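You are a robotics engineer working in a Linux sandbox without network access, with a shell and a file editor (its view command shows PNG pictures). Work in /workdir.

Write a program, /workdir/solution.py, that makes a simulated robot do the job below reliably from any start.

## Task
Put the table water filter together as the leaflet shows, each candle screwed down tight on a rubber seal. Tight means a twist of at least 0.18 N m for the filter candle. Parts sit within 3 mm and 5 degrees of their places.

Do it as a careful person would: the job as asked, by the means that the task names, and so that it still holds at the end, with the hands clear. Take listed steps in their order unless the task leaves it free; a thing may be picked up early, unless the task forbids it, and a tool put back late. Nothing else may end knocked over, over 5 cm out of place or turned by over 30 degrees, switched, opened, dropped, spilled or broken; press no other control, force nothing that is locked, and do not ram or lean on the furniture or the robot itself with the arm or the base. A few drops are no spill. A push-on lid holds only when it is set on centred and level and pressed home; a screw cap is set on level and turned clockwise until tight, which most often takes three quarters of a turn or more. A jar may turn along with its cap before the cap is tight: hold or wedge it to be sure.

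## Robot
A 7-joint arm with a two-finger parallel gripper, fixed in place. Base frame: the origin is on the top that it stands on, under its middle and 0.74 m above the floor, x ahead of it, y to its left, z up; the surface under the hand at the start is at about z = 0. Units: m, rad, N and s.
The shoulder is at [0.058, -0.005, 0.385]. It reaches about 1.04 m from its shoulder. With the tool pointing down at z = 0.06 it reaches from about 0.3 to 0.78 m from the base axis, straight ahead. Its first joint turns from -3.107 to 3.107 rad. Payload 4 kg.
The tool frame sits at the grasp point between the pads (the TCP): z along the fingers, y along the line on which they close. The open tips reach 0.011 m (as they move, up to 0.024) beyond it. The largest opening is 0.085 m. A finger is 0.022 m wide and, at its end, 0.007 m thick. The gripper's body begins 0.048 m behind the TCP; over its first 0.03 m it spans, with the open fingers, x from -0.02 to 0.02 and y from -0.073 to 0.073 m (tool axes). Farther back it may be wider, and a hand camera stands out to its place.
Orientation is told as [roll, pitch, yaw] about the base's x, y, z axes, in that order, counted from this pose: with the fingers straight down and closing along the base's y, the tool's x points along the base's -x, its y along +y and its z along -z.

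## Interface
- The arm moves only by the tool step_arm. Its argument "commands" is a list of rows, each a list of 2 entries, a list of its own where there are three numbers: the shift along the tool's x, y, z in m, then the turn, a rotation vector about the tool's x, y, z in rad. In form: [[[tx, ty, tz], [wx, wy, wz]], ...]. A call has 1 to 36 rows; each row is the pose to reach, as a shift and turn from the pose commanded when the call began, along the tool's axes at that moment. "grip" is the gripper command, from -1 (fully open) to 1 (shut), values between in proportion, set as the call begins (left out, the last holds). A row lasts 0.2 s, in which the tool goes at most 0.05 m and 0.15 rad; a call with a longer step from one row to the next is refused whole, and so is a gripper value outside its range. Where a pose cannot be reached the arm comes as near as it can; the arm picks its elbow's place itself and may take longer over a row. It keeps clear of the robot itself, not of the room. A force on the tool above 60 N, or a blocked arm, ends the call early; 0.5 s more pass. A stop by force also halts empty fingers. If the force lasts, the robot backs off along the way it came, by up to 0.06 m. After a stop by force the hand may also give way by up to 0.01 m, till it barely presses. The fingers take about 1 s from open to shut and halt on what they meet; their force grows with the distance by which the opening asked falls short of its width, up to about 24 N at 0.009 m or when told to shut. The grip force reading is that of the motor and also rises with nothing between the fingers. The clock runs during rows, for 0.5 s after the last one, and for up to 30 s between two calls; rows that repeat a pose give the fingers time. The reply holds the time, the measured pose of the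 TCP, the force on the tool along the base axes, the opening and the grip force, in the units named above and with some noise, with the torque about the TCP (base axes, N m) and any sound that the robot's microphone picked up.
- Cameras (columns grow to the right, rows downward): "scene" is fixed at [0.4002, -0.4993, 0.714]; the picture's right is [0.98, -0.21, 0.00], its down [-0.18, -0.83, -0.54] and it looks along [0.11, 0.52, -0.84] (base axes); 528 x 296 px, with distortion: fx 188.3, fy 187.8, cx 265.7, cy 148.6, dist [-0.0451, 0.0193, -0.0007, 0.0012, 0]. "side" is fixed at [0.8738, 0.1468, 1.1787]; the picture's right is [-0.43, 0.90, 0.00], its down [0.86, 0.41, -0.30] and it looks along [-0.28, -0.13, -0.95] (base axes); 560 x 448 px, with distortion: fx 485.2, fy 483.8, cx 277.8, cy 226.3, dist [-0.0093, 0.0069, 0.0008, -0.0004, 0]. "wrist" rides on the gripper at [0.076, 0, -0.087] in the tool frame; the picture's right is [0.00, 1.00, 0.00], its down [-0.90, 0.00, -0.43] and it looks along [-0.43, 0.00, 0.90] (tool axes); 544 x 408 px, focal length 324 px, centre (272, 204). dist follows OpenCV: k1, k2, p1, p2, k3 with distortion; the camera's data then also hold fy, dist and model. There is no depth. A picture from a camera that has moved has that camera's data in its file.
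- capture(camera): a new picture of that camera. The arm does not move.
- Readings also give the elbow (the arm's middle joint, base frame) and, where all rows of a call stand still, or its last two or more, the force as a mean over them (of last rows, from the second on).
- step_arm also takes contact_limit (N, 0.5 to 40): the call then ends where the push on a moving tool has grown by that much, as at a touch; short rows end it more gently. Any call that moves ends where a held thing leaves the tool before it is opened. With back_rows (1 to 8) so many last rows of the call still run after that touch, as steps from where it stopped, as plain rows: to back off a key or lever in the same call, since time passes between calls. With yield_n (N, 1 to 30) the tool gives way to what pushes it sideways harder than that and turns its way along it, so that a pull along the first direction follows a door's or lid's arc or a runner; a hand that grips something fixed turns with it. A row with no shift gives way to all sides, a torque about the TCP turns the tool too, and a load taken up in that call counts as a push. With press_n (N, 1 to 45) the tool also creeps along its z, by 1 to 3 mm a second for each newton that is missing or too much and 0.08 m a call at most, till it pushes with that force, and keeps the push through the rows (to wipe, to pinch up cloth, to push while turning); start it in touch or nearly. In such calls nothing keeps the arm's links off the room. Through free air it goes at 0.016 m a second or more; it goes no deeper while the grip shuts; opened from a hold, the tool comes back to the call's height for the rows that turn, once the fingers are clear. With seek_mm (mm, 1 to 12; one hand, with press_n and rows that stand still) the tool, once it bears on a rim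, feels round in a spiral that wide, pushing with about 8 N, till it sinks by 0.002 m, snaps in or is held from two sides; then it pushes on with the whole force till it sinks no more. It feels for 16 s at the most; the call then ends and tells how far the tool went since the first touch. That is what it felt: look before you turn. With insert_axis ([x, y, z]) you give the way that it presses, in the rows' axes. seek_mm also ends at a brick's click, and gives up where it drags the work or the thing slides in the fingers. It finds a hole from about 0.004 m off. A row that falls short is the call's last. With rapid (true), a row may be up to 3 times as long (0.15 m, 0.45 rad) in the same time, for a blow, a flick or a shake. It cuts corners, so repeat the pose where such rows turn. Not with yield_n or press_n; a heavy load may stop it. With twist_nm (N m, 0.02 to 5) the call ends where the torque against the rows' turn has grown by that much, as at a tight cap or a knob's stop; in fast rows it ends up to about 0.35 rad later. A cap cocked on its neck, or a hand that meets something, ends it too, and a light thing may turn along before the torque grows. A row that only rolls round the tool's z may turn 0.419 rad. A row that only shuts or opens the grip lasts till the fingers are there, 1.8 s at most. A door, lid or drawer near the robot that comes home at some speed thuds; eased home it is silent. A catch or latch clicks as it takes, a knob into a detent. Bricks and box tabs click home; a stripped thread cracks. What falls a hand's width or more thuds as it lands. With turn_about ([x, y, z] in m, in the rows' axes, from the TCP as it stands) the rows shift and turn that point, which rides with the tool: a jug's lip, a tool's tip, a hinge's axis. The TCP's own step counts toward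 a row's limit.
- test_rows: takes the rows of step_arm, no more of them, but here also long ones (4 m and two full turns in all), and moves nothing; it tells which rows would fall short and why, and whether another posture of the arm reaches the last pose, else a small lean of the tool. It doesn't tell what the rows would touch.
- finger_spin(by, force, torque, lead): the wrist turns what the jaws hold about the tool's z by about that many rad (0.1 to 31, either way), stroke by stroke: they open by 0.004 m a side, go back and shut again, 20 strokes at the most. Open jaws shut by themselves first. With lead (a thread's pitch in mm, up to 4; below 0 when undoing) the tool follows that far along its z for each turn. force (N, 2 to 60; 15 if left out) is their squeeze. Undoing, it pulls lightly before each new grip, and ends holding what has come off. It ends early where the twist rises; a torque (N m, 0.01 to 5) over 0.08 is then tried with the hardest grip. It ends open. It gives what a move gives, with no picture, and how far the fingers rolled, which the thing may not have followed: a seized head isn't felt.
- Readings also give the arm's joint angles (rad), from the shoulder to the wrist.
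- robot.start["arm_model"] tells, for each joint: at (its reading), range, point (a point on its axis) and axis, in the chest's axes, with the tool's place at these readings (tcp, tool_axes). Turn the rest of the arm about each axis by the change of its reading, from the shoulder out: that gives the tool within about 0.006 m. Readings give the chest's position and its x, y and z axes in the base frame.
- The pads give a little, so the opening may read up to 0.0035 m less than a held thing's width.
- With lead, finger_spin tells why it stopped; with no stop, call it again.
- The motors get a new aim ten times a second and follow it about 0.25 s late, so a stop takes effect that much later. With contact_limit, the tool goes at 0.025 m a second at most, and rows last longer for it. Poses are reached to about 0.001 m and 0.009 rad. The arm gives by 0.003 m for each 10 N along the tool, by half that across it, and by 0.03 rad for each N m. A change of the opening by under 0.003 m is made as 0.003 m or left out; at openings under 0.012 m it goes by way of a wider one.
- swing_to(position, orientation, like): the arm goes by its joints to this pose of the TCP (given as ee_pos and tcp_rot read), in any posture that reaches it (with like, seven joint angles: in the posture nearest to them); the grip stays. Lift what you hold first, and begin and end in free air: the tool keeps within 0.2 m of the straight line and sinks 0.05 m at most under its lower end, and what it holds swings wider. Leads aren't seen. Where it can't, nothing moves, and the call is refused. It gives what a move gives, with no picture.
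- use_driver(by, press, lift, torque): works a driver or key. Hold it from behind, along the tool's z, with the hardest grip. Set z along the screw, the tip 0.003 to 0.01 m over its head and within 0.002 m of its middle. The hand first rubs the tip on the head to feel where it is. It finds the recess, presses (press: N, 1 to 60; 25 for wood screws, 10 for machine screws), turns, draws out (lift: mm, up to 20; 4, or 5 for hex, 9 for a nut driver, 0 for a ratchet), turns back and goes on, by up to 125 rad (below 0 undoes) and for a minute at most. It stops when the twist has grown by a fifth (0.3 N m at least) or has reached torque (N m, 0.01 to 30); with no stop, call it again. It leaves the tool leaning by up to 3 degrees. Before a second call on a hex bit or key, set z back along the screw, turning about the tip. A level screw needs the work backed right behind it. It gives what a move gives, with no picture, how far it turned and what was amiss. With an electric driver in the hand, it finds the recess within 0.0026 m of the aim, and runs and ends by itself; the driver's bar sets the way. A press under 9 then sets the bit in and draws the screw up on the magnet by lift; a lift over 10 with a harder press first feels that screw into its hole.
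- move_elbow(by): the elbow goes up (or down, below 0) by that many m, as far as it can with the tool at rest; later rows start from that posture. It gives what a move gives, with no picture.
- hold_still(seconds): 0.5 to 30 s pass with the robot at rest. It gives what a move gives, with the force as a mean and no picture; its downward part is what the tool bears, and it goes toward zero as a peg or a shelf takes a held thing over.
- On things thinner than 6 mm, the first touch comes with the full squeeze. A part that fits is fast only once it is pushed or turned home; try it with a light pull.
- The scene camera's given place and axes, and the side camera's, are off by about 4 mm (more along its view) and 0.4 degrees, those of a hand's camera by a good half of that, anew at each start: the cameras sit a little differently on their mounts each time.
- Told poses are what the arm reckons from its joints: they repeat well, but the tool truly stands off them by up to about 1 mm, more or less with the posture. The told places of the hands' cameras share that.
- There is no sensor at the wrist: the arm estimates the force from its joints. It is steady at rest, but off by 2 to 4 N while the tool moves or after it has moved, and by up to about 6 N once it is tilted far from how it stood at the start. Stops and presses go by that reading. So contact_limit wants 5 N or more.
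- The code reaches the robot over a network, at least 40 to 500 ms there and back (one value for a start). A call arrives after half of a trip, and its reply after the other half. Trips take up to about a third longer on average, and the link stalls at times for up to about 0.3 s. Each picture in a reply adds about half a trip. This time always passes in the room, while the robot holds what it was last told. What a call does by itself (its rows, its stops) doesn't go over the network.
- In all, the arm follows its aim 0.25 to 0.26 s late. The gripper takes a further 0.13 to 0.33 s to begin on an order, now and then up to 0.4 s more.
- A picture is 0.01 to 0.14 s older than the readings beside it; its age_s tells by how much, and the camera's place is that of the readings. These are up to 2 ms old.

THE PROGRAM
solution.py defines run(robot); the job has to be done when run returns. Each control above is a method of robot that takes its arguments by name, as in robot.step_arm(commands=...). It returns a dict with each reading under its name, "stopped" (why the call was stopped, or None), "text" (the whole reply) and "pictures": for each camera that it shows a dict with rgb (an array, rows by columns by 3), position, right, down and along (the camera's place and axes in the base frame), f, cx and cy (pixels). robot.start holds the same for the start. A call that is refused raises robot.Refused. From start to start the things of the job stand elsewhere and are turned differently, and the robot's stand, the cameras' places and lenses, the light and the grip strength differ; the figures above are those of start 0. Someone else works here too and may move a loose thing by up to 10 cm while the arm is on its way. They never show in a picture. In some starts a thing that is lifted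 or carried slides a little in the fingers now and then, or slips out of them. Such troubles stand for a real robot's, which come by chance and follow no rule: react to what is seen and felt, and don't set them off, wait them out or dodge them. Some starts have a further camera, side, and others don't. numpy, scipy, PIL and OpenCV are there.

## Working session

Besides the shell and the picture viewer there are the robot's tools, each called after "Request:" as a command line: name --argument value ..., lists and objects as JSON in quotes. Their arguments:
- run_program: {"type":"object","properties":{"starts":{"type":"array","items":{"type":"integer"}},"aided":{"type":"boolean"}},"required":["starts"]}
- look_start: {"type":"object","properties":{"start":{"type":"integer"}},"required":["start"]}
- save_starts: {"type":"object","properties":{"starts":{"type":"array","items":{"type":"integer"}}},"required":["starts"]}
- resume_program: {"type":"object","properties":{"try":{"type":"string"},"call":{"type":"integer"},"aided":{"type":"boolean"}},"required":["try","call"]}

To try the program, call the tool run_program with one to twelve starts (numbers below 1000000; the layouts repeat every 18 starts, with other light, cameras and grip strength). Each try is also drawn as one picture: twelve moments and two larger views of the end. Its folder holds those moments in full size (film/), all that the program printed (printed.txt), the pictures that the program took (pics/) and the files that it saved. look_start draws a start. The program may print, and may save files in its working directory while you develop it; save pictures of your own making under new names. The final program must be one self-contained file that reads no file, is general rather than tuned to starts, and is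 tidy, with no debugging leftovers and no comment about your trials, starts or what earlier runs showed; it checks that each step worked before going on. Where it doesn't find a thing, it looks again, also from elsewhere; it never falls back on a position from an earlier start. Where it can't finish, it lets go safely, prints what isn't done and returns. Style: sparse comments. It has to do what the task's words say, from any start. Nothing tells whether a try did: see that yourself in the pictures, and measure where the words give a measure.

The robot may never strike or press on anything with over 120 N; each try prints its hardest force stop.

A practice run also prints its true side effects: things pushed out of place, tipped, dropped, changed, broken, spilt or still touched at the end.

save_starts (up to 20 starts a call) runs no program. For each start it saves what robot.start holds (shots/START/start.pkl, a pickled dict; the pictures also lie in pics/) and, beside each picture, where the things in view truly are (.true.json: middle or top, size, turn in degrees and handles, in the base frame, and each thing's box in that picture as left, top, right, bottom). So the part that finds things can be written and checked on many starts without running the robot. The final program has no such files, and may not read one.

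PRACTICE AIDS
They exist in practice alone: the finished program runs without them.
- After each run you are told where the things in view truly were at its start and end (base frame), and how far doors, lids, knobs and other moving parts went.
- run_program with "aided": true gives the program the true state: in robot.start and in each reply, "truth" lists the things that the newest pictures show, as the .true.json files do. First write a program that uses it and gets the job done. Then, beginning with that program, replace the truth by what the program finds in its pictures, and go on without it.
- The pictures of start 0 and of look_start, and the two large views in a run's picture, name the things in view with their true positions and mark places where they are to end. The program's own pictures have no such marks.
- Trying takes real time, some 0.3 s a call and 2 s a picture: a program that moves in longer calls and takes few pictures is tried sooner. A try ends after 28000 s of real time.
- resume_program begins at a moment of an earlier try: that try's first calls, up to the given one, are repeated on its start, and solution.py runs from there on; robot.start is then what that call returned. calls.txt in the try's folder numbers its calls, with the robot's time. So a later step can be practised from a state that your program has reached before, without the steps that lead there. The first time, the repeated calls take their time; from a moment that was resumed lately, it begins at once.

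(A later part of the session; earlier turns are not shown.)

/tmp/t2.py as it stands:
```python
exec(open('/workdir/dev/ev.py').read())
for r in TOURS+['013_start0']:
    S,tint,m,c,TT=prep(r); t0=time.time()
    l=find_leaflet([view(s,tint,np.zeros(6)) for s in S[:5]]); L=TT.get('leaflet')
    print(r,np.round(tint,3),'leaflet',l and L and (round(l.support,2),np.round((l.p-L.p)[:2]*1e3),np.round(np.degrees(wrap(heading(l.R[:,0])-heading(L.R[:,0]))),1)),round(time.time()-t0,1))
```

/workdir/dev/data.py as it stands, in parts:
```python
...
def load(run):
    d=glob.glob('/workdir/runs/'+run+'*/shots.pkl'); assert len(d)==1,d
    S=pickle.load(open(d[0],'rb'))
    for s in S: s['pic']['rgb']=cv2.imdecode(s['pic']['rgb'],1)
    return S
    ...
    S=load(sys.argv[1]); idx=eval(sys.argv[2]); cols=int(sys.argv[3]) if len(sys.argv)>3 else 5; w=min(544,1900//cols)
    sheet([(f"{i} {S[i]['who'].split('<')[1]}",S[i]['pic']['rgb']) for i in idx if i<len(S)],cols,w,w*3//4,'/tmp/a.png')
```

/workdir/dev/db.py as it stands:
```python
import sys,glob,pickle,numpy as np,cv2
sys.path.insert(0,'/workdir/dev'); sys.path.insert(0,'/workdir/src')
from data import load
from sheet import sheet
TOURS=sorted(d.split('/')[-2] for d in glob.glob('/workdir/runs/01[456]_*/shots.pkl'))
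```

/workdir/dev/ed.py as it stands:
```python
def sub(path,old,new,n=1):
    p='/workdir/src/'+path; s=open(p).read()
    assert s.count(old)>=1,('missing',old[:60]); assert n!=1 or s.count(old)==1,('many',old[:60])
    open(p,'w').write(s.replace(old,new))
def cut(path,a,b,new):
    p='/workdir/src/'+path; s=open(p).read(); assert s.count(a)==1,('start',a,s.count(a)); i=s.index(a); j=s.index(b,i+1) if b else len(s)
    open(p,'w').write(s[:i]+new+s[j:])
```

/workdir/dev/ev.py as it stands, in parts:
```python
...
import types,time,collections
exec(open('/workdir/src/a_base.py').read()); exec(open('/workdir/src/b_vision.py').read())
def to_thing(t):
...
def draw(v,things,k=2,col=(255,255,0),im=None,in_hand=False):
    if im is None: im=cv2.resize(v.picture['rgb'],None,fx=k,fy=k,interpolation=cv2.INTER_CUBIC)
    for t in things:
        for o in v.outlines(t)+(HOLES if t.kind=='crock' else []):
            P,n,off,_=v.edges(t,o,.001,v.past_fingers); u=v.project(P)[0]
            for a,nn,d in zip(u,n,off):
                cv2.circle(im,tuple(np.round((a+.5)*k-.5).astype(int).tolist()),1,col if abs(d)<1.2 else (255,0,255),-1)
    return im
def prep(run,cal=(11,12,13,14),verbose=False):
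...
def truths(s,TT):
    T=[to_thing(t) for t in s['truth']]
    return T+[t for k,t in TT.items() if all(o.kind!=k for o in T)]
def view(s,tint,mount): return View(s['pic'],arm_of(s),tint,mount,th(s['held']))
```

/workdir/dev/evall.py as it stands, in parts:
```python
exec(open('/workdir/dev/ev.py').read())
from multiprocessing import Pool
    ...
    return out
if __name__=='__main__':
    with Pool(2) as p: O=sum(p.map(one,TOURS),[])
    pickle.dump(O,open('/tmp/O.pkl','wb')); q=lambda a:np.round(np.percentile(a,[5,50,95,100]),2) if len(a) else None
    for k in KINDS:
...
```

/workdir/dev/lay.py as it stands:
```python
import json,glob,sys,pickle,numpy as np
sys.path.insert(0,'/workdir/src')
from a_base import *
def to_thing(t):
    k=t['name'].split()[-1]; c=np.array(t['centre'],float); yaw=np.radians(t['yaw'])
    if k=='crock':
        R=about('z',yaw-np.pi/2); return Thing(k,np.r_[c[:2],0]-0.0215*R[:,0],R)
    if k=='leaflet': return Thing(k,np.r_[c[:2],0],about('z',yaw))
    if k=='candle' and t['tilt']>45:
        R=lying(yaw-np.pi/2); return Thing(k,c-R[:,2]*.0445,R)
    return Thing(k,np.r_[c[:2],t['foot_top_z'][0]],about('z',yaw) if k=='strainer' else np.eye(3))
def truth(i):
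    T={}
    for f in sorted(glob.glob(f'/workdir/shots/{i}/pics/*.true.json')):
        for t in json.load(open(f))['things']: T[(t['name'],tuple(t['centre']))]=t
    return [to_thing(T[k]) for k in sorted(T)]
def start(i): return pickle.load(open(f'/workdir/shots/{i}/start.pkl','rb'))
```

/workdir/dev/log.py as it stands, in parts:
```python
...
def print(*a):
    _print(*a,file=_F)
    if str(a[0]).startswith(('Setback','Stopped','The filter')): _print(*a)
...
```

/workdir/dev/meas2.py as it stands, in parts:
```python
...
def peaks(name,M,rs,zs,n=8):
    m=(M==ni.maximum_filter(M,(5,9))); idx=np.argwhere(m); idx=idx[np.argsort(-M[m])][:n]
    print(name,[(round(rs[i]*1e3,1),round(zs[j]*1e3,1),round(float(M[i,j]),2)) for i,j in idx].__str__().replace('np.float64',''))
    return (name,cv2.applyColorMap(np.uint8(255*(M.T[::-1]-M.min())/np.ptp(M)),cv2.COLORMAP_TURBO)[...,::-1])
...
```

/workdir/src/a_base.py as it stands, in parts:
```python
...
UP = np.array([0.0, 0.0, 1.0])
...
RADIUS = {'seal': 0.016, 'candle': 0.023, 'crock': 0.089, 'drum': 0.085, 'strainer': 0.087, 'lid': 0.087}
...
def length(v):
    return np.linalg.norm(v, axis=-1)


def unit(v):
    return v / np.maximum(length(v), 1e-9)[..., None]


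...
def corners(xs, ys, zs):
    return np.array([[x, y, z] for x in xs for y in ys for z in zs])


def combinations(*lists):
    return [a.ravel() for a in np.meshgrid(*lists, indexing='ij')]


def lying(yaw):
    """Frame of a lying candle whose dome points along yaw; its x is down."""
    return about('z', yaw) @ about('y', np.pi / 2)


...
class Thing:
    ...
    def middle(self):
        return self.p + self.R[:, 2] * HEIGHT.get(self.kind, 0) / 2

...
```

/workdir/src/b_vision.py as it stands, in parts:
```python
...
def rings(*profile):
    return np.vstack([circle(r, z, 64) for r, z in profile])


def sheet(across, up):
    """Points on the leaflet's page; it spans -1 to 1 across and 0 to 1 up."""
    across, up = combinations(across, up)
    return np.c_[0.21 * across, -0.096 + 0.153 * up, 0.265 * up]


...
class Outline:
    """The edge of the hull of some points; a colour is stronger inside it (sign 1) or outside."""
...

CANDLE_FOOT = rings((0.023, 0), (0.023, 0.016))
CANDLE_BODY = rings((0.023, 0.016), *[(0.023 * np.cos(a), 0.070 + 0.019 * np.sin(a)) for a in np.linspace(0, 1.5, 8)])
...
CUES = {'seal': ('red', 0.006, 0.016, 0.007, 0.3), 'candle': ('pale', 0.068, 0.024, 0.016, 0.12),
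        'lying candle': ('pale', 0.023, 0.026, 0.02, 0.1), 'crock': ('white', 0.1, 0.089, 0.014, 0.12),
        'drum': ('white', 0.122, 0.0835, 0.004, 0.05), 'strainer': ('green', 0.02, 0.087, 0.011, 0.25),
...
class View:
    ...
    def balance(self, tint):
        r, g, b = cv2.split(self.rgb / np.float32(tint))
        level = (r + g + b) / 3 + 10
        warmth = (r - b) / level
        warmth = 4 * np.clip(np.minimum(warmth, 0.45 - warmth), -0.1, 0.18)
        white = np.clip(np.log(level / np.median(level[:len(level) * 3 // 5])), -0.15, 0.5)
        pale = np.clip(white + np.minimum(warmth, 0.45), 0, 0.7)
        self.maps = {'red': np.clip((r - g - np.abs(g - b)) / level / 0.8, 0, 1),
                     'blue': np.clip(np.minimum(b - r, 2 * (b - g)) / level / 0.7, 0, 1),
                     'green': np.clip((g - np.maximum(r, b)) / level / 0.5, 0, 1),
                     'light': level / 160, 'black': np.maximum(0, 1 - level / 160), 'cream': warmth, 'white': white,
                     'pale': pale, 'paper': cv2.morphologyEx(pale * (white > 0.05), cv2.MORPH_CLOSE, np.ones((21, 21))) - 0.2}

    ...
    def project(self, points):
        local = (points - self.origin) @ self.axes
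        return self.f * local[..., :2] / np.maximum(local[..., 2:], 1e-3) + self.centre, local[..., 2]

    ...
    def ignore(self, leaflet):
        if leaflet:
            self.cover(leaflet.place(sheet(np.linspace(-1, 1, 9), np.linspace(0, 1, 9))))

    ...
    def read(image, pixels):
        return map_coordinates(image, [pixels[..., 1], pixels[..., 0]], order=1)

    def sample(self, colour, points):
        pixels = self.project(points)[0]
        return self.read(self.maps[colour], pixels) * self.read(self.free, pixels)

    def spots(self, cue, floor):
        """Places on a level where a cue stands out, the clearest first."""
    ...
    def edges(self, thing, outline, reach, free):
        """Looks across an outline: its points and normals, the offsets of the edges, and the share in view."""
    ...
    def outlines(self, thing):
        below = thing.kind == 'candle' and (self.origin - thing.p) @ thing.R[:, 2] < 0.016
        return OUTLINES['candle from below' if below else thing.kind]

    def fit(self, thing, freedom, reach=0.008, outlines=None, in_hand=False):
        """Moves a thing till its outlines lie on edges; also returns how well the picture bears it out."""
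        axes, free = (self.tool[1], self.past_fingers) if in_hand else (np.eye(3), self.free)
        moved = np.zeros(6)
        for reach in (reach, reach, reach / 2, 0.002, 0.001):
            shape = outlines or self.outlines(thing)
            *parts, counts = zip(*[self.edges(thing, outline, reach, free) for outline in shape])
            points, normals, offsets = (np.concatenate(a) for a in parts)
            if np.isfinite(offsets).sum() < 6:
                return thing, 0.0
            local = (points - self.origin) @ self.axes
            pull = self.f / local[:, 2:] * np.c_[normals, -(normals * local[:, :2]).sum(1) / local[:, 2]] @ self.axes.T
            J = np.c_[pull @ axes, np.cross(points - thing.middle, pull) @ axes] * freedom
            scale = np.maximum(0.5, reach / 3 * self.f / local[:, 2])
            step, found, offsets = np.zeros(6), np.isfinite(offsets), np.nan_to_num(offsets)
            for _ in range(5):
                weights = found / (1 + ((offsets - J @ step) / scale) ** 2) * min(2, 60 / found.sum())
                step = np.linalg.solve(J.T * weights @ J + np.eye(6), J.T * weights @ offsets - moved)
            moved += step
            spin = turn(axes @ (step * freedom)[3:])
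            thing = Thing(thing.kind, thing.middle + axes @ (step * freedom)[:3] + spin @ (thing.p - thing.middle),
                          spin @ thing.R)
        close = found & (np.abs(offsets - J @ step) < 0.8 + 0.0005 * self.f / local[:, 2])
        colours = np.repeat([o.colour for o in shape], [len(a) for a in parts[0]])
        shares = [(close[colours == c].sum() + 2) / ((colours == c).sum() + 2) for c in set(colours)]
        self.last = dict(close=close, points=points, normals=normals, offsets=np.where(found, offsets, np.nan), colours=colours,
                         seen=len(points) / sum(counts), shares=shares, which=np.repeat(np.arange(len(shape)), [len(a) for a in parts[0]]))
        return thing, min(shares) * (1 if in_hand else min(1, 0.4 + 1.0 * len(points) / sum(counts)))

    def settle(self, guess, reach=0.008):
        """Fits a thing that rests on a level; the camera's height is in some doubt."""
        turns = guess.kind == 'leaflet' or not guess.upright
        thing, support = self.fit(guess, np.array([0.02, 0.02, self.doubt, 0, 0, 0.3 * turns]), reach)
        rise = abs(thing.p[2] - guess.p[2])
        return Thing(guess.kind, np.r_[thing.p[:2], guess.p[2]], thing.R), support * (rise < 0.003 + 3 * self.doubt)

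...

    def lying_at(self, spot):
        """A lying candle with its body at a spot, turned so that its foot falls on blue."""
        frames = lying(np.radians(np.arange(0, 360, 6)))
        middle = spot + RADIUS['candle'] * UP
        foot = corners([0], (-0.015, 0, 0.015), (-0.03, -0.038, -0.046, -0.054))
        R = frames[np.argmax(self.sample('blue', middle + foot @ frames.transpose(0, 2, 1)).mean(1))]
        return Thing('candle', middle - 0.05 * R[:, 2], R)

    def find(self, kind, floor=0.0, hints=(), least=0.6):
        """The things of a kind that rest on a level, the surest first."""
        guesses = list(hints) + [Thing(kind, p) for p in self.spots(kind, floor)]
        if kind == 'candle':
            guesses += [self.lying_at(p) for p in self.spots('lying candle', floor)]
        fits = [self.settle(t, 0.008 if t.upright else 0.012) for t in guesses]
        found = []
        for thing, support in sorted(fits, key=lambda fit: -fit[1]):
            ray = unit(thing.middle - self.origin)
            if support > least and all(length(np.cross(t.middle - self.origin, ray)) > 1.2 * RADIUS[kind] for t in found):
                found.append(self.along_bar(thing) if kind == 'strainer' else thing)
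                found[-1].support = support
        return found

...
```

```bash
cd /workdir && cat > dev/geo.py <<'E'
exec(open('/workdir/dev/ev.py').read())
from multiprocessing import Pool
cv2.setNumThreads(1)
KINDS=sys.argv[1].split(',')
def one(r):
    S,tint,m,c,TT=prep(r); out=[]
    for i,s in enumerate(S):
        if s['held'] or s['fitted'] or i<11: continue
        v=view(s,tint,m); T=truths(s,TT); v.ignore(TT.get('leaflet')); v.doubt=0
        for t in T:
            if t.kind not in KINDS or length(t.middle-v.origin)>.36: continue
            if t.kind=='crock': f=c
            else:
                f,sup=v.fit(t,np.array([.0003,.0003,0,0,0,.005*(not t.upright)]),.002)
            for k,o in enumerate(v.outlines(f)):
                P,n,off,_=v.edges(f,o,.003,v.free); ok=np.isfinite(off); P,n,off=P[ok],n[ok],off[ok]
                local=(P-v.origin)@v.axes; pull=v.f/local[:,2:]*np.c_[n,-(n*local[:,:2]).sum(1)/local[:,2]]@v.axes.T
                L=(P-f.p)@f.R; rad=unit(L*[1,1,0])@f.R.T; sc=local[:,2]/v.f*1e3
                for a,b,d,l in zip((pull*rad).sum(1)*sc/1e3,pull@f.R[:,2]*sc/1e3,off*sc,L): out.append((t.kind,k,round(np.hypot(*l[:2])*1e3),round(l[2]*1e3),a,b,d))
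    return out
if __name__=='__main__':
    with Pool(2) as p: O=sum(p.map(one,TOURS),[])
    G=collections.defaultdict(list)
    for o in O: G[o[:4] if o[0]!='candle' or o[3]>68 or o[3]<18 else (*o[:3],o[3]//15*15+7)].append(o[4:])
    for k in sorted(G):
        A=np.array(G[k])
        if len(A)<120: continue
        r=least_squares(lambda x:np.r_[A[:,:2]@x-A[:,2],x*.3],[0,0],loss='cauchy',f_scale=.4)
        print(k,len(A),'dr,dz',np.round(r.x,2),'median off',np.round(np.median(A[:,2]),2),'mad',np.round(np.median(np.abs(r.fun)),2),'sens',np.round(A[:,:2].mean(0),2),np.round(A[:,:2].std(0),2))
E
python3 dev/geo.py seal,candle,drum,strainer,lid,crock
```

```text
('candle', 0, 6, 88) 208 dr,dz [-1.81  0.96] median off 0.6 mad 0.42 sens [0.23 1.02] [0.06 0.04]
('candle', 0, 11, 87) 273 dr,dz [-0.88  0.98] median off 0.56 mad 0.42 sens [0.44 0.95] [0.07 0.06]
('candle', 0, 15, 84) 377 dr,dz [ 1.36 -0.31] median off 0.64 mad 0.49 sens [0.64 0.87] [0.08 0.08]
('candle', 0, 18, 81) 613 dr,dz [0.56 0.69] median off 0.92 mad 0.48 sens [0.8  0.72] [0.06 0.06]
('candle', 0, 19, 81) 127 dr,dz [0.91 0.51] median off 1.08 mad 0.36 sens [0.86 0.62] [0.05 0.03]
('candle', 0, 20, 79) 145 dr,dz [0.76 0.46] median off 0.91 mad 0.29 sens [0.86 0.62] [0.05 0.04]
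('candle', 0, 21, 77) 122 dr,dz [0.25 0.1 ] median off 0.27 mad 0.29 sens [0.97 0.39] [0.05 0.02]
('candle', 0, 21, 78) 672 dr,dz [-0.19  1.73] median off 0.72 mad 0.39 sens [0.91 0.52] [0.06 0.08]
('candle', 0, 22, 74) 521 dr,dz [0.1  0.09] median off 0.12 mad 0.24 sens [1.   0.27] [0.06 0.09]
('candle', 0, 22, 76) 156 dr,dz [0.23 0.09] median off 0.29 mad 0.27 sens [0.97 0.39] [0.06 0.02]
('candle', 0, 23, 16) 2805 dr,dz [0.02 0.22] median off -0.11 mad 0.27 sens [ 0.69 -0.62] [0.3  0.32]
('candle', 0, 23, 22) 1436 dr,dz [0.18 0.  ] median off 0.17 mad 0.26 sens [ 1.04 -0.  ] [0.06 0.  ]
('candle', 0, 23, 37) 1854 dr,dz [0.2 0. ] median off 0.19 mad 0.22 sens [ 1.04 -0.  ] [0.07 0.  ]
('candle', 0, 23, 52) 1862 dr,dz [0.2 0. ] median off 0.2 mad 0.22 sens [ 1.04 -0.  ] [0.06 0.  ]
('candle', 0, 23, 67) 1117 dr,dz [0.19 0.  ] median off 0.18 mad 0.21 sens [ 1.04 -0.  ] [0.07 0.  ]
('candle', 0, 23, 70) 370 dr,dz [0.18 0.59] median off 0.22 mad 0.19 sens [1.03 0.07] [0.06 0.05]
('candle', 0, 23, 72) 137 dr,dz [0.26 0.03] median off 0.27 mad 0.21 sens [1.04 0.14] [0.07 0.01]
('candle', 0, 23, 73) 138 dr,dz [0.31 0.04] median off 0.32 mad 0.23 sens [1.02 0.13] [0.05 0.01]
('candle', 1, 23, 0) 3765 dr,dz [0.77 0.04] median off 0.46 mad 0.36 sens [ 0.66 -0.67] [0.3  0.32]
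('candle', 1, 23, 16) 1018 dr,dz [ 0.35 -0.21] median off 0.03 mad 0.28 sens [0.58 0.77] [0.32 0.3 ]
('crock', 0, 89, 94) 1562 dr,dz [-0.19 -1.02] median off 0.48 mad 0.32 sens [ 0.81 -0.58] [0.21 0.28]
('crock', 0, 89, 100) 9096 dr,dz [ 0.23 -0.63] median off -0.01 mad 0.14 sens [0.98 0.36] [0.12 0.19]
('drum', 0, 83, 122) 5372 dr,dz [0.26 0.52] median off 0.32 mad 0.16 sens [0.95 0.17] [0.17 0.45]
('drum', 1, 80, 122) 5255 dr,dz [-0.05  0.43] median off -0.02 mad 0.16 sens [0.95 0.15] [0.16 0.45]
('drum', 2, 83, 8) 498 dr,dz [0.16 5.19] median off -1.91 mad 0.21 sens [ 0.95 -0.37] [0.09 0.15]
('drum', 3, 80, 8) 1624 dr,dz [0.22 4.77] median off 1.87 mad 0.22 sens [1.01 0.33] [0.11 0.13]
('lid', 0, 87, 4) 310 dr,dz [0.22 1.55] median off -0.46 mad 0.22 sens [ 0.97 -0.43] [0.1  0.23]
('lid', 0, 87, 10) 5471 dr,dz [0.04 1.46] median off 0.57 mad 0.25 sens [0.97 0.38] [0.14 0.22]
('seal', 0, 16, 0) 1636 dr,dz [-0.08  1.21] median off -0.49 mad 0.23 sens [ 0.94 -0.38] [0.12 0.24]
('seal', 0, 16, 8) 1909 dr,dz [ 0.05 -0.38] median off -0.08 mad 0.18 sens [0.93 0.42] [0.14 0.25]
('seal', 1, 7, 0) 657 dr,dz [-0.08  1.94] median off 0.69 mad 0.19 sens [0.92 0.43] [0.1  0.22]
('seal', 2, 7, 8) 607 dr,dz [ 0.05 -0.28] median off 0.15 mad 0.23 sens [ 0.93 -0.43] [0.1  0.22]
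('strainer', 0, 78, 0) 278 dr,dz [-0.54  1.56] median off -1.48 mad 0.3 sens [ 0.79 -0.65] [0.2  0.15]
('strainer', 0, 87, 18) 591 dr,dz [ 0.03 -0.2 ] median off 0.09 mad 0.18 sens [ 1.03 -0.24] [0.07 0.13]
('strainer', 0, 87, 21) 6130 dr,dz [0.12 0.72] median off 0.39 mad 0.28 sens [0.99 0.36] [0.14 0.23]
('strainer', 1, 76, 3) 4612 dr,dz [-2.32  0.92] median off -1.77 mad 0.36 sens [0.96 0.37] [0.14 0.23]
('strainer', 2, 76, 21) 994 dr,dz [-1.46 -1.33] median off -0.89 mad 0.36 sens [ 0.98 -0.34] [0.19 0.27]
```

```bash
cd /workdir && python3 - <<'E'
import sys; sys.path.insert(0,'dev')
from ed import *
cut('b_vision.py','CANDLE_FOOT = ','HOLES = ','''CANDLE_FOOT = rings((0.0235, 0), (0.0235, 0.016))
CANDLE_BODY = rings((0.0232, 0.016), *[(0.0232 * np.cos(a), 0.0715 + 0.018 * np.sin(a)) for a in np.linspace(0, 1.5, 8)])
DRUM_MOUTH = rings((0.080, 0.1223))
SEAL_HOLE = rings((0.0075, 0.0015)), rings((0.0075, 0.0078))
STRAINER_WELL = rings((0.0737, 0.004)), rings((0.0745, 0.0205))
OUTLINES = {
    'seal': [Outline('red', rings((0.016, 0.001), (0.016, 0.0078))),
             Outline('red', SEAL_HOLE[0], -1, SEAL_HOLE[1]), Outline('red', SEAL_HOLE[1], -1, SEAL_HOLE[0])],
    'candle': [Outline('cream', CANDLE_BODY), Outline('blue', CANDLE_FOOT, behind=CANDLE_BODY)],
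    'candle from below': [Outline('cream', CANDLE_BODY, behind=CANDLE_FOOT), Outline('blue', CANDLE_FOOT)],
    'crock': [Outline('light', rings((0.089, 0.093), (0.089, 0.100)))],
    'drum': [Outline('light', rings((0.0832, 0.1223))), Outline('light', DRUM_MOUTH, -1),
             Outline('black', rings((0.0832, 0.013)), -1, behind=rings((0.0832, 0.1223))),
             Outline('black', rings((0.080, 0.013)), 1, DRUM_MOUTH)],
    'strainer': [Outline('green', rings((0.087, 0.018), (0.087, 0.0217), (0.0775, 0.0015))),
                 Outline('green', STRAINER_WELL[0], -1, STRAINER_WELL[1]),
                 Outline('green', STRAINER_WELL[1], -1, STRAINER_WELL[0])],
    'lid': [Outline('blue', rings((0.087, 0.0055), (0.087, 0.011), (0.0125, 0.034)))],
    'leaflet': [Outline('cream', sheet((-1, 1), (0, 1)))]}
''')
E
python3 dev/geo.py candle,drum,strainer,lid | cut -c1-90
```

```text
('candle', 0, 7, 89) 227 dr,dz [-0.71  0.26] median off 0.09 mad 0.2 sens [0.25 1.02] [0.0
('candle', 0, 11, 87) 263 dr,dz [-0.37  0.33] median off 0.17 mad 0.23 sens [0.41 0.97] [0
('candle', 0, 15, 85) 389 dr,dz [ 0.21 -0.1 ] median off 0.03 mad 0.3 sens [0.6  0.89] [0.
('candle', 0, 19, 82) 728 dr,dz [ 0.87 -0.53] median off 0.3 mad 0.35 sens [0.79 0.72] [0.
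('candle', 0, 21, 79) 692 dr,dz [-0.51  1.26] median off 0.21 mad 0.29 sens [0.9  0.54] [0
('candle', 0, 22, 77) 163 dr,dz [-0.24 -0.1 ] median off -0.29 mad 0.22 sens [0.96 0.41] [
('candle', 0, 23, 16) 2822 dr,dz [-0.16  0.2 ] median off -0.22 mad 0.24 sens [ 0.69 -0.63
('candle', 0, 23, 22) 1433 dr,dz [0.02 0.  ] median off 0.01 mad 0.19 sens [1.04 0.  ] [0.
('candle', 0, 23, 37) 1855 dr,dz [0.04 0.  ] median off 0.03 mad 0.15 sens [1.04 0.  ] [0.
('candle', 0, 23, 52) 1858 dr,dz [0.04 0.  ] median off 0.04 mad 0.15 sens [1.04 0.  ] [0.
('candle', 0, 23, 67) 1134 dr,dz [0.03 0.  ] median off 0.03 mad 0.15 sens [1.04 0.  ] [0.
('candle', 0, 23, 70) 132 dr,dz [0.02 0.  ] median off 0.01 mad 0.15 sens [1.05 0.  ] [0.0
('candle', 0, 23, 71) 211 dr,dz [-0.02  0.03] median off -0.02 mad 0.14 sens [1.04 0.03] [
('candle', 0, 23, 72) 283 dr,dz [ 0.02 -0.03] median off 0.02 mad 0.13 sens [1.03 0.11] [0
('candle', 0, 23, 73) 120 dr,dz [-0.06 -0.01] median off -0.07 mad 0.16 sens [1.04 0.14] [
('candle', 0, 23, 74) 130 dr,dz [-0.19 -0.03] median off -0.19 mad 0.19 sens [1.03 0.14] [
('candle', 0, 23, 75) 617 dr,dz [-0.2  -0.55] median off -0.35 mad 0.21 sens [1.   0.27] [
('candle', 1, 23, 0) 3825 dr,dz [ 0.26 -0.01] median off 0.16 mad 0.28 sens [ 0.66 -0.68] 
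('candle', 1, 23, 16) 1024 dr,dz [ 0.11 -0.23] median off -0.11 mad 0.28 sens [0.58 0.78] 
('drum', 0, 83, 122) 5381 dr,dz [0.08 0.21] median off 0.09 mad 0.12 sens [0.95 0.17] [0.1
('drum', 1, 80, 122) 5259 dr,dz [-0.02  0.15] median off -0.02 mad 0.12 sens [0.95 0.15] [
('drum', 2, 83, 13) 2780 dr,dz [0.26 0.77] median off 0.08 mad 0.21 sens [ 0.97 -0.22] [0.
('drum', 3, 80, 13) 3202 dr,dz [-0.06  0.95] median off 0.34 mad 0.2 sens [0.96 0.45] [0.1
('lid', 0, 87, 6) 320 dr,dz [0.12 0.57] median off -0.15 mad 0.17 sens [ 0.97 -0.45] [0.1 
('lid', 0, 87, 11) 5480 dr,dz [ 0.13 -0.12] median off 0.08 mad 0.12 sens [0.97 0.38] [0.1
('strainer', 0, 77, 2) 215 dr,dz [-0.63 -0.26] median off -0.22 mad 0.22 sens [ 0.75 -0.7 
('strainer', 0, 87, 18) 657 dr,dz [0.03 0.4 ] median off -0.08 mad 0.16 sens [ 1.02 -0.27]
('strainer', 0, 87, 22) 6137 dr,dz [ 0.31 -0.26] median off 0.21 mad 0.2 sens [0.99 0.37] 
('strainer', 1, 74, 4) 5709 dr,dz [-0.16  0.13] median off -0.11 mad 0.2 sens [0.98 0.31] 
('strainer', 2, 74, 20) 746 dr,dz [ 0.18 -0.07] median off 0.19 mad 0.19 sens [ 0.94 -0.43
```

```bash
cd /workdir && sed -i 's/(0.0832, 0.013)/(0.0833, 0.014)/; s/(0.080, 0.013)/(0.080, 0.014)/' src/b_vision.py && python3 - <<'E'
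import sys; sys.path.insert(0,'dev')
from ed import *
sub('b_vision.py',"""        self.maps = {'red'""","""        page = cv2.morphologyEx(pale * (white > 0.05), cv2.MORPH_CLOSE, np.ones((21, 21)))
        printed = cv2.blur(np.maximum(0, page - pale), (61, 61)) > 0.02
        self.maps = {'red'""")
sub('b_vision.py',"""'paper': cv2.morphologyEx(pale * (white > 0.05), cv2.MORPH_CLOSE, np.ones((21, 21))) - 0.2}""","""'paper': page * printed - 0.2}""")
E
python3 /tmp/t2.py | sed 's/np.float64//g;s/array//g' | cut -c 8-12,30-; python3 dev/evall.py candle,drum,strainer
cat > dev/showfail.py <<'E'
exec(open('/workdir/dev/ev.py').read())
O=pickle.load(open('/tmp/O.pkl','rb')); k=sys.argv[1]; ims=[]; cache={}
L=[o for o in O if o[2]==k and ((o[3]=='false' and o[5]>.55) or (o[4]>.85 and o[5]<=.6))][int(sys.argv[2]):][:int(sys.argv[3])]
for o in L:
    if o[0] not in cache: cache={o[0]:prep(o[0])}
    S,tint,m,c,TT=cache[o[0]]; s=S[o[1]]; v=view(s,tint,m if o[1]>=15 else np.zeros(6)); v.ignore(TT.get('leaflet'))
    t=min(truths(s,TT) if o[3]!='false' else v.find(k,least=.35),key=lambda t:length(t.middle-o[9]))
    f,sup=v.settle(t); im=draw(v,[f],2); u,d=v.project(t.middle); h=int(2*v.f/d*(.075 if k in('candle','seal') else .13)); u=(u*2).astype(int)
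    sp=v.spots(k if t.upright else 'lying candle',0); near=min(length(sp[:,:2]-t.middle[:2]),default=9)
    im=np.pad(im,((h,h),(h,h),(0,0)))[max(u[1],0):u[1]+2*h,max(u[0],0):u[0]+2*h]
    ims.append((f"{o[0][-2:]}/{o[1]} {o[3][0]} {sup:.2f} s{near*1e3:.0f}",im))
__import__('sheet').sheet(ims,8,236,236,'/tmp/a.png')
E
python3 dev/showfail.py candle 0 48
```

```text
rt19 9] leaflet ((0.74), ([2., 0.]), (0.4)) 0.7
rt27 5] leaflet ((0.96), ([-3.,  3.]), (-0.4)) 0.7
rt29  ] leaflet ((0.94), ([-5.,  3.]), (0.0)) 0.7
rt18 4] leaflet ((0.93), ([0., 2.]), (-0.6)) 0.7
rt20 9] leaflet ((0.95), ([ 3., -2.]), (-0.3)) 0.6
rt21 6] leaflet ((0.97), ([-0.,  1.]), (-0.3)) 0.6
rt22 3] leaflet ((0.93), ([-2.,  1.]), (-0.1)) 0.6
rt23 6] leaflet None 0.6
rt24 9] leaflet ((0.86), ([5., 3.]), (0.4)) 0.5
rt25 3] leaflet ((0.97), ([ 4., -1.]), (0.5)) 0.6
rt26 2] leaflet ((0.84), ([-2.,  1.]), (0.5)) 0.5
rt28 2] leaflet ((0.85), ([ 1., -0.]), (-0.6)) 0.5
rt30 2] leaflet ((0.89), ([-2.,  2.]), (0.1)) 0.6
rt31 5] leaflet ((0.95), ([2., 3.]), (0.3)) 0.6
rt32 4] leaflet ((0.71), ([-1., -2.]), (-0.1)) 0.5
rt33 7] leaflet ((0.95), ([-0.,  2.]), (0.2)) 0.6
rt34 1] leaflet ((0.79), ([2., 2.]), (-0.6)) 0.6
rt35 7] leaflet ((0.8), ([0., 2.]), (0.2)) 0.6
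rt0 [] leaflet ((0.93), ([-3.,  1.]), (-0.3)) 0.5
candle well seen: 435 found>.6: 368 | partly: 119 47
   err survey [0.67 2.84 5.78 7.6 ] near [0.24 0.88 2.49 4.25] ang [0.01 0.31 1.24 7.59] support [0.67 0.97 1.   1.  ]
   false [('30', 18, 0.97), ('19', 0, 0.8), ('22', 20, 0.67), ('18', 8, 0.6), ('34', 1, 0.56), ('25', 2, 0.54), ('34', 17, 0.54), ('34', 1, 0.53), ('23', 0, 0.52), ('21', 5, 0.51), ('21', 0, 0.51), ('32', 26, 0.5)]
   missed [('19', 0, 0.0), ('19', 16, 0.0), ('19', 19, 0.0), ('19', 19, 0.0), ('27', 0, 0.57), ('27', 7, 0.0), ('27', 18, 0.0), ('27', 19, 0.0), ('27', 20, 0.0), ('27', 20, 0.0), ('27', 21, 0.0), ('27', 21, 0.0), ('29', 1, 0.53), ('29', 7, 0.0), ('29', 13, 0.0), ('18', 9, 0.0), ('18', 10, 0.0), ('18', 11, 0.0), ('18', 17, 0.0), ('20', 3, 0.5), ('20', 9, 0.0), ('20', 19, 0.0), ('21', 3, 0.0), ('21', 17, 0.0)]
drum well seen: 69 found>.6: 69 | partly: 71 67
   err survey [0.6  2.16 4.8  6.85] near [0.42 0.74 0.77 0.78] ang [0. 0. 0. 0.] support [0.87 0.96 0.99 1.  ]
   false []
   missed []
strainer well seen: 90 found>.6: 89 | partly: 83 83
   err survey [0.59 2.5  5.49 9.57] near [0.17 0.67 1.45 1.87] ang [ 0.   0.   2.8 90. ] support [0.87 0.99 1.   1.  ]
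   false []
   missed [('22', 22, 0.49)]
```

View /tmp/a.png

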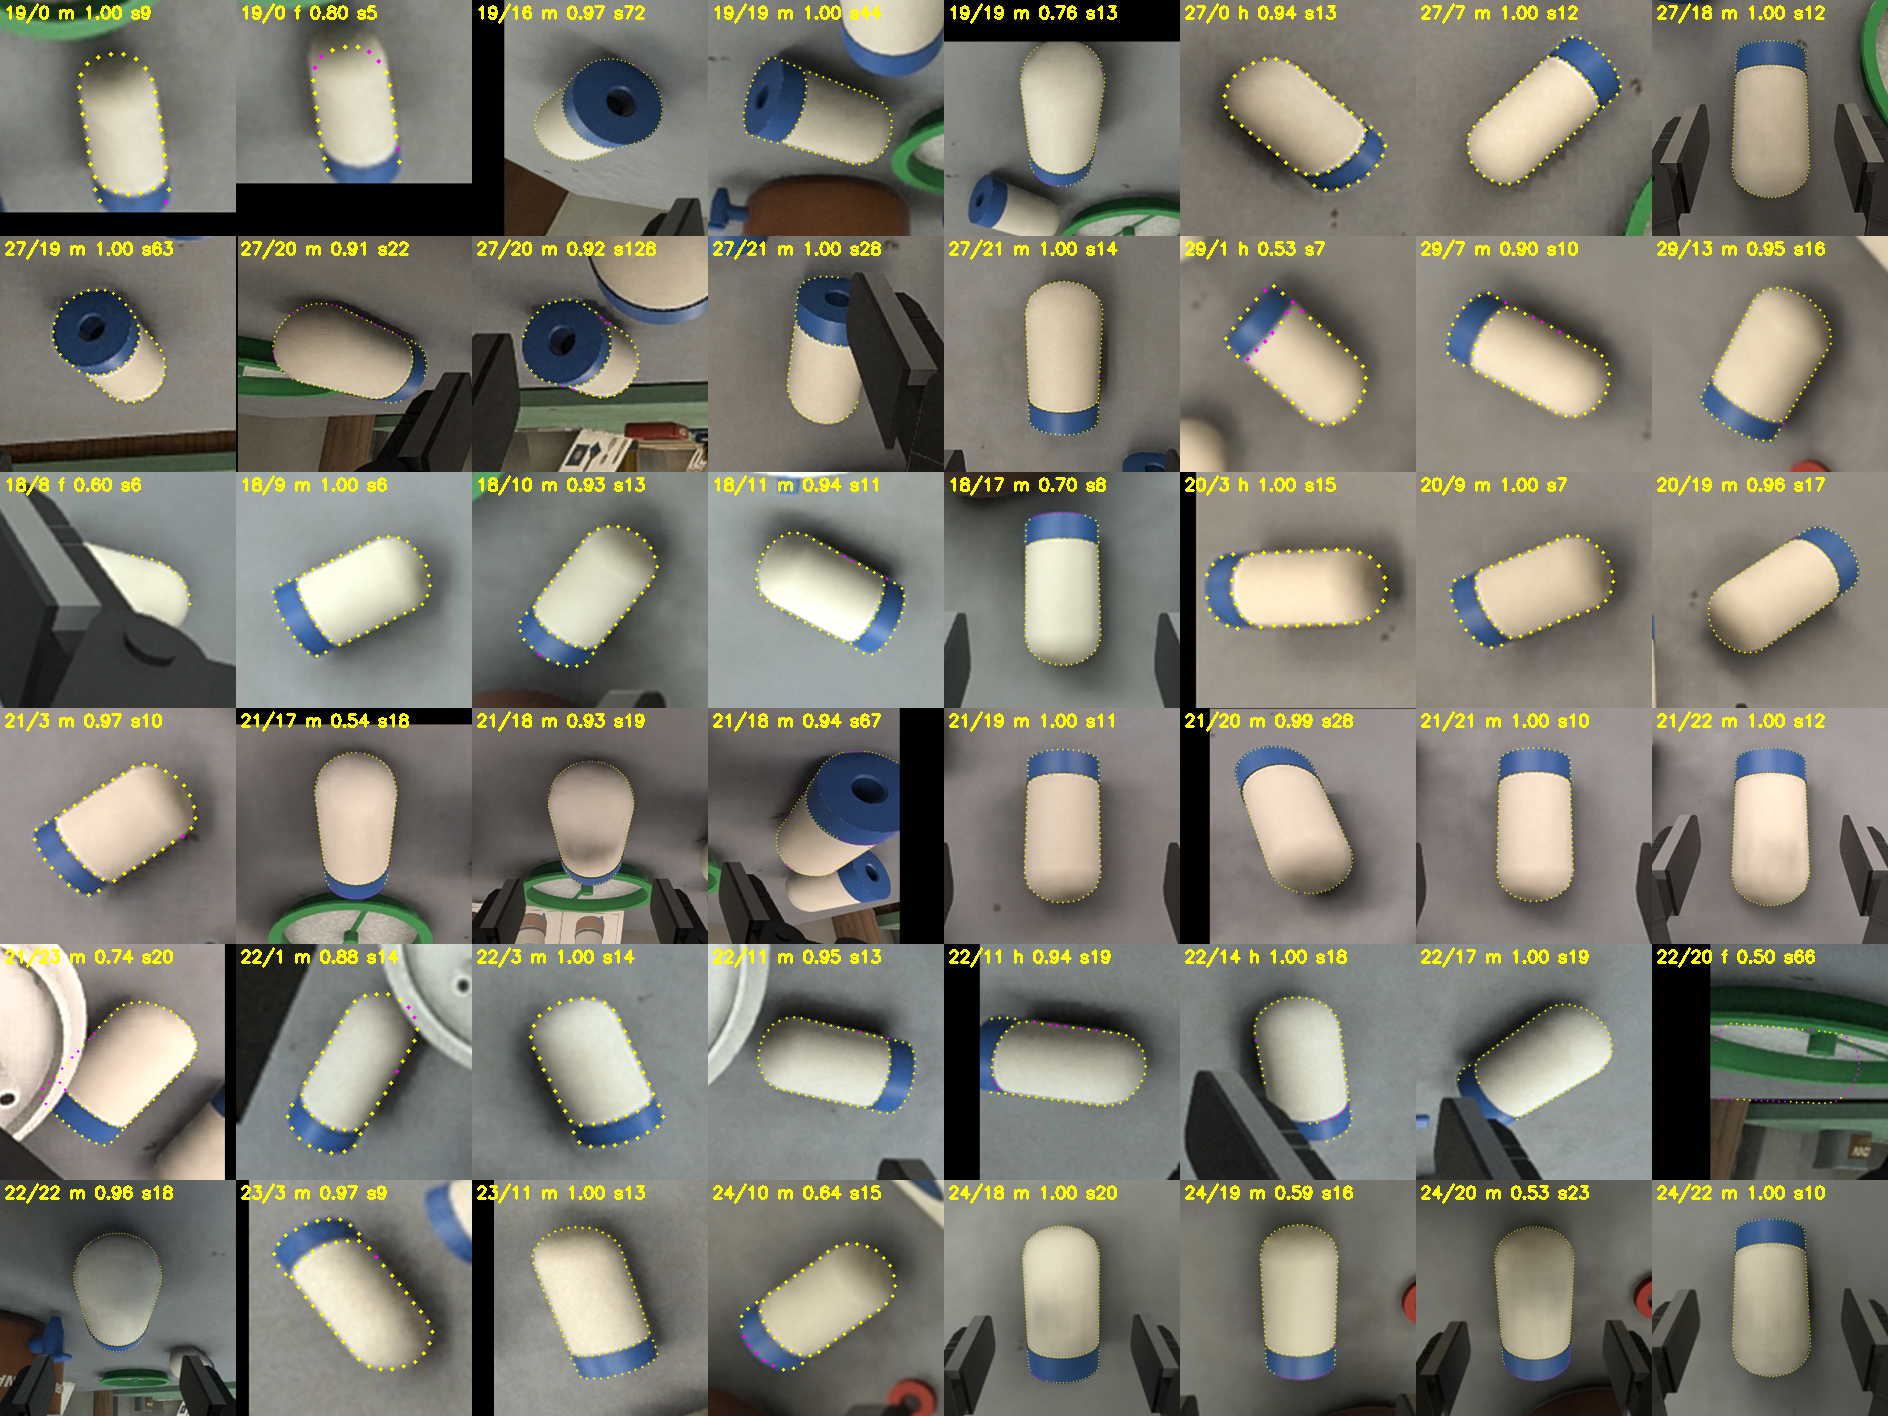

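```bash
cd /workdir && python3 - <<'E'
import sys; sys.path.insert(0,'dev')
from ed import *
cut('b_vision.py','    def lying_at(','    def find(','''    def lying_at(self, spot):
        """The lying candle near a spot that best matches a blue foot and a pale body."""
        yaw, along, across = combinations(np.radians(np.arange(0, 360, 8)), np.arange(-0.075, -0.025, 0.005), (-0.006, 0, 0.006))
        frames = lying(yaw)
        feet = spot + RADIUS['candle'] * UP + along[:, None] * frames[:, :, 2] + across[:, None] * frames[:, :, 1]

        def mean(colour, *ranges):
            return self.sample(colour, feet[:, None] + corners(*ranges) @ frames.mT).mean(1)

        top = [-0.016], (-0.014, 0, 0.014)
        score = mean('blue', *top, (0.004, 0.012)) - mean('blue', *top, [0.022]) + 2 * mean('pale', *top, (0.025, 0.05, 0.072))
        score -= mean('pale', [0], (-0.029, 0.029), (0.025, 0.05, 0.072))
        return Thing('candle', feet[np.argmax(score)], frames[np.argmax(score)])

''')
sub('b_vision.py',"< 0.8 + 0.0005 * self.f","< 0.9 + 0.0007 * self.f")
E
python3 dev/evall.py candle; python3 dev/showfail.py candle 0 32
```

```text
candle well seen: 435 found>.6: 413 | partly: 119 63
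   err survey [0.67 2.87 5.81 7.64] near [0.25 0.89 2.06 4.25] ang [0.02 0.31 1.29 4.79] support [0.76 1.   1.   1.  ]
   false [('30', 18, 0.97), ('18', 10, 0.64), ('18', 3, 0.63), ('18', 8, 0.6), ('31', 21, 0.58), ('21', 13, 0.57), ('19', 0, 0.56), ('34', 1, 0.56), ('34', 1, 0.56), ('29', 0, 0.55), ('21', 5, 0.55), ('33', 11, 0.55)]
   missed [('19', 16, 0.0), ('19', 16, 0.0), ('27', 19, 0.0), ('27', 20, 0.0), ('27', 20, 0.0), ('18', 21, 0.0), ('18', 22, 0.0), ('20', 21, 0.0), ('20', 21, 0.0), ('21', 18, 0.0), ('22', 6, 0.0), ('22', 17, 0.0), ('22', 20, 0.0), ('23', 22, 0.0), ('25', 21, 0.0), ('26', 7, 0.0), ('30', 18, 0.0), ('32', 11, 0.56), ('33', 21, 0.0), ('33', 22, 0.0), ('34', 11, 0.53), ('34', 22, 0.0)]
```

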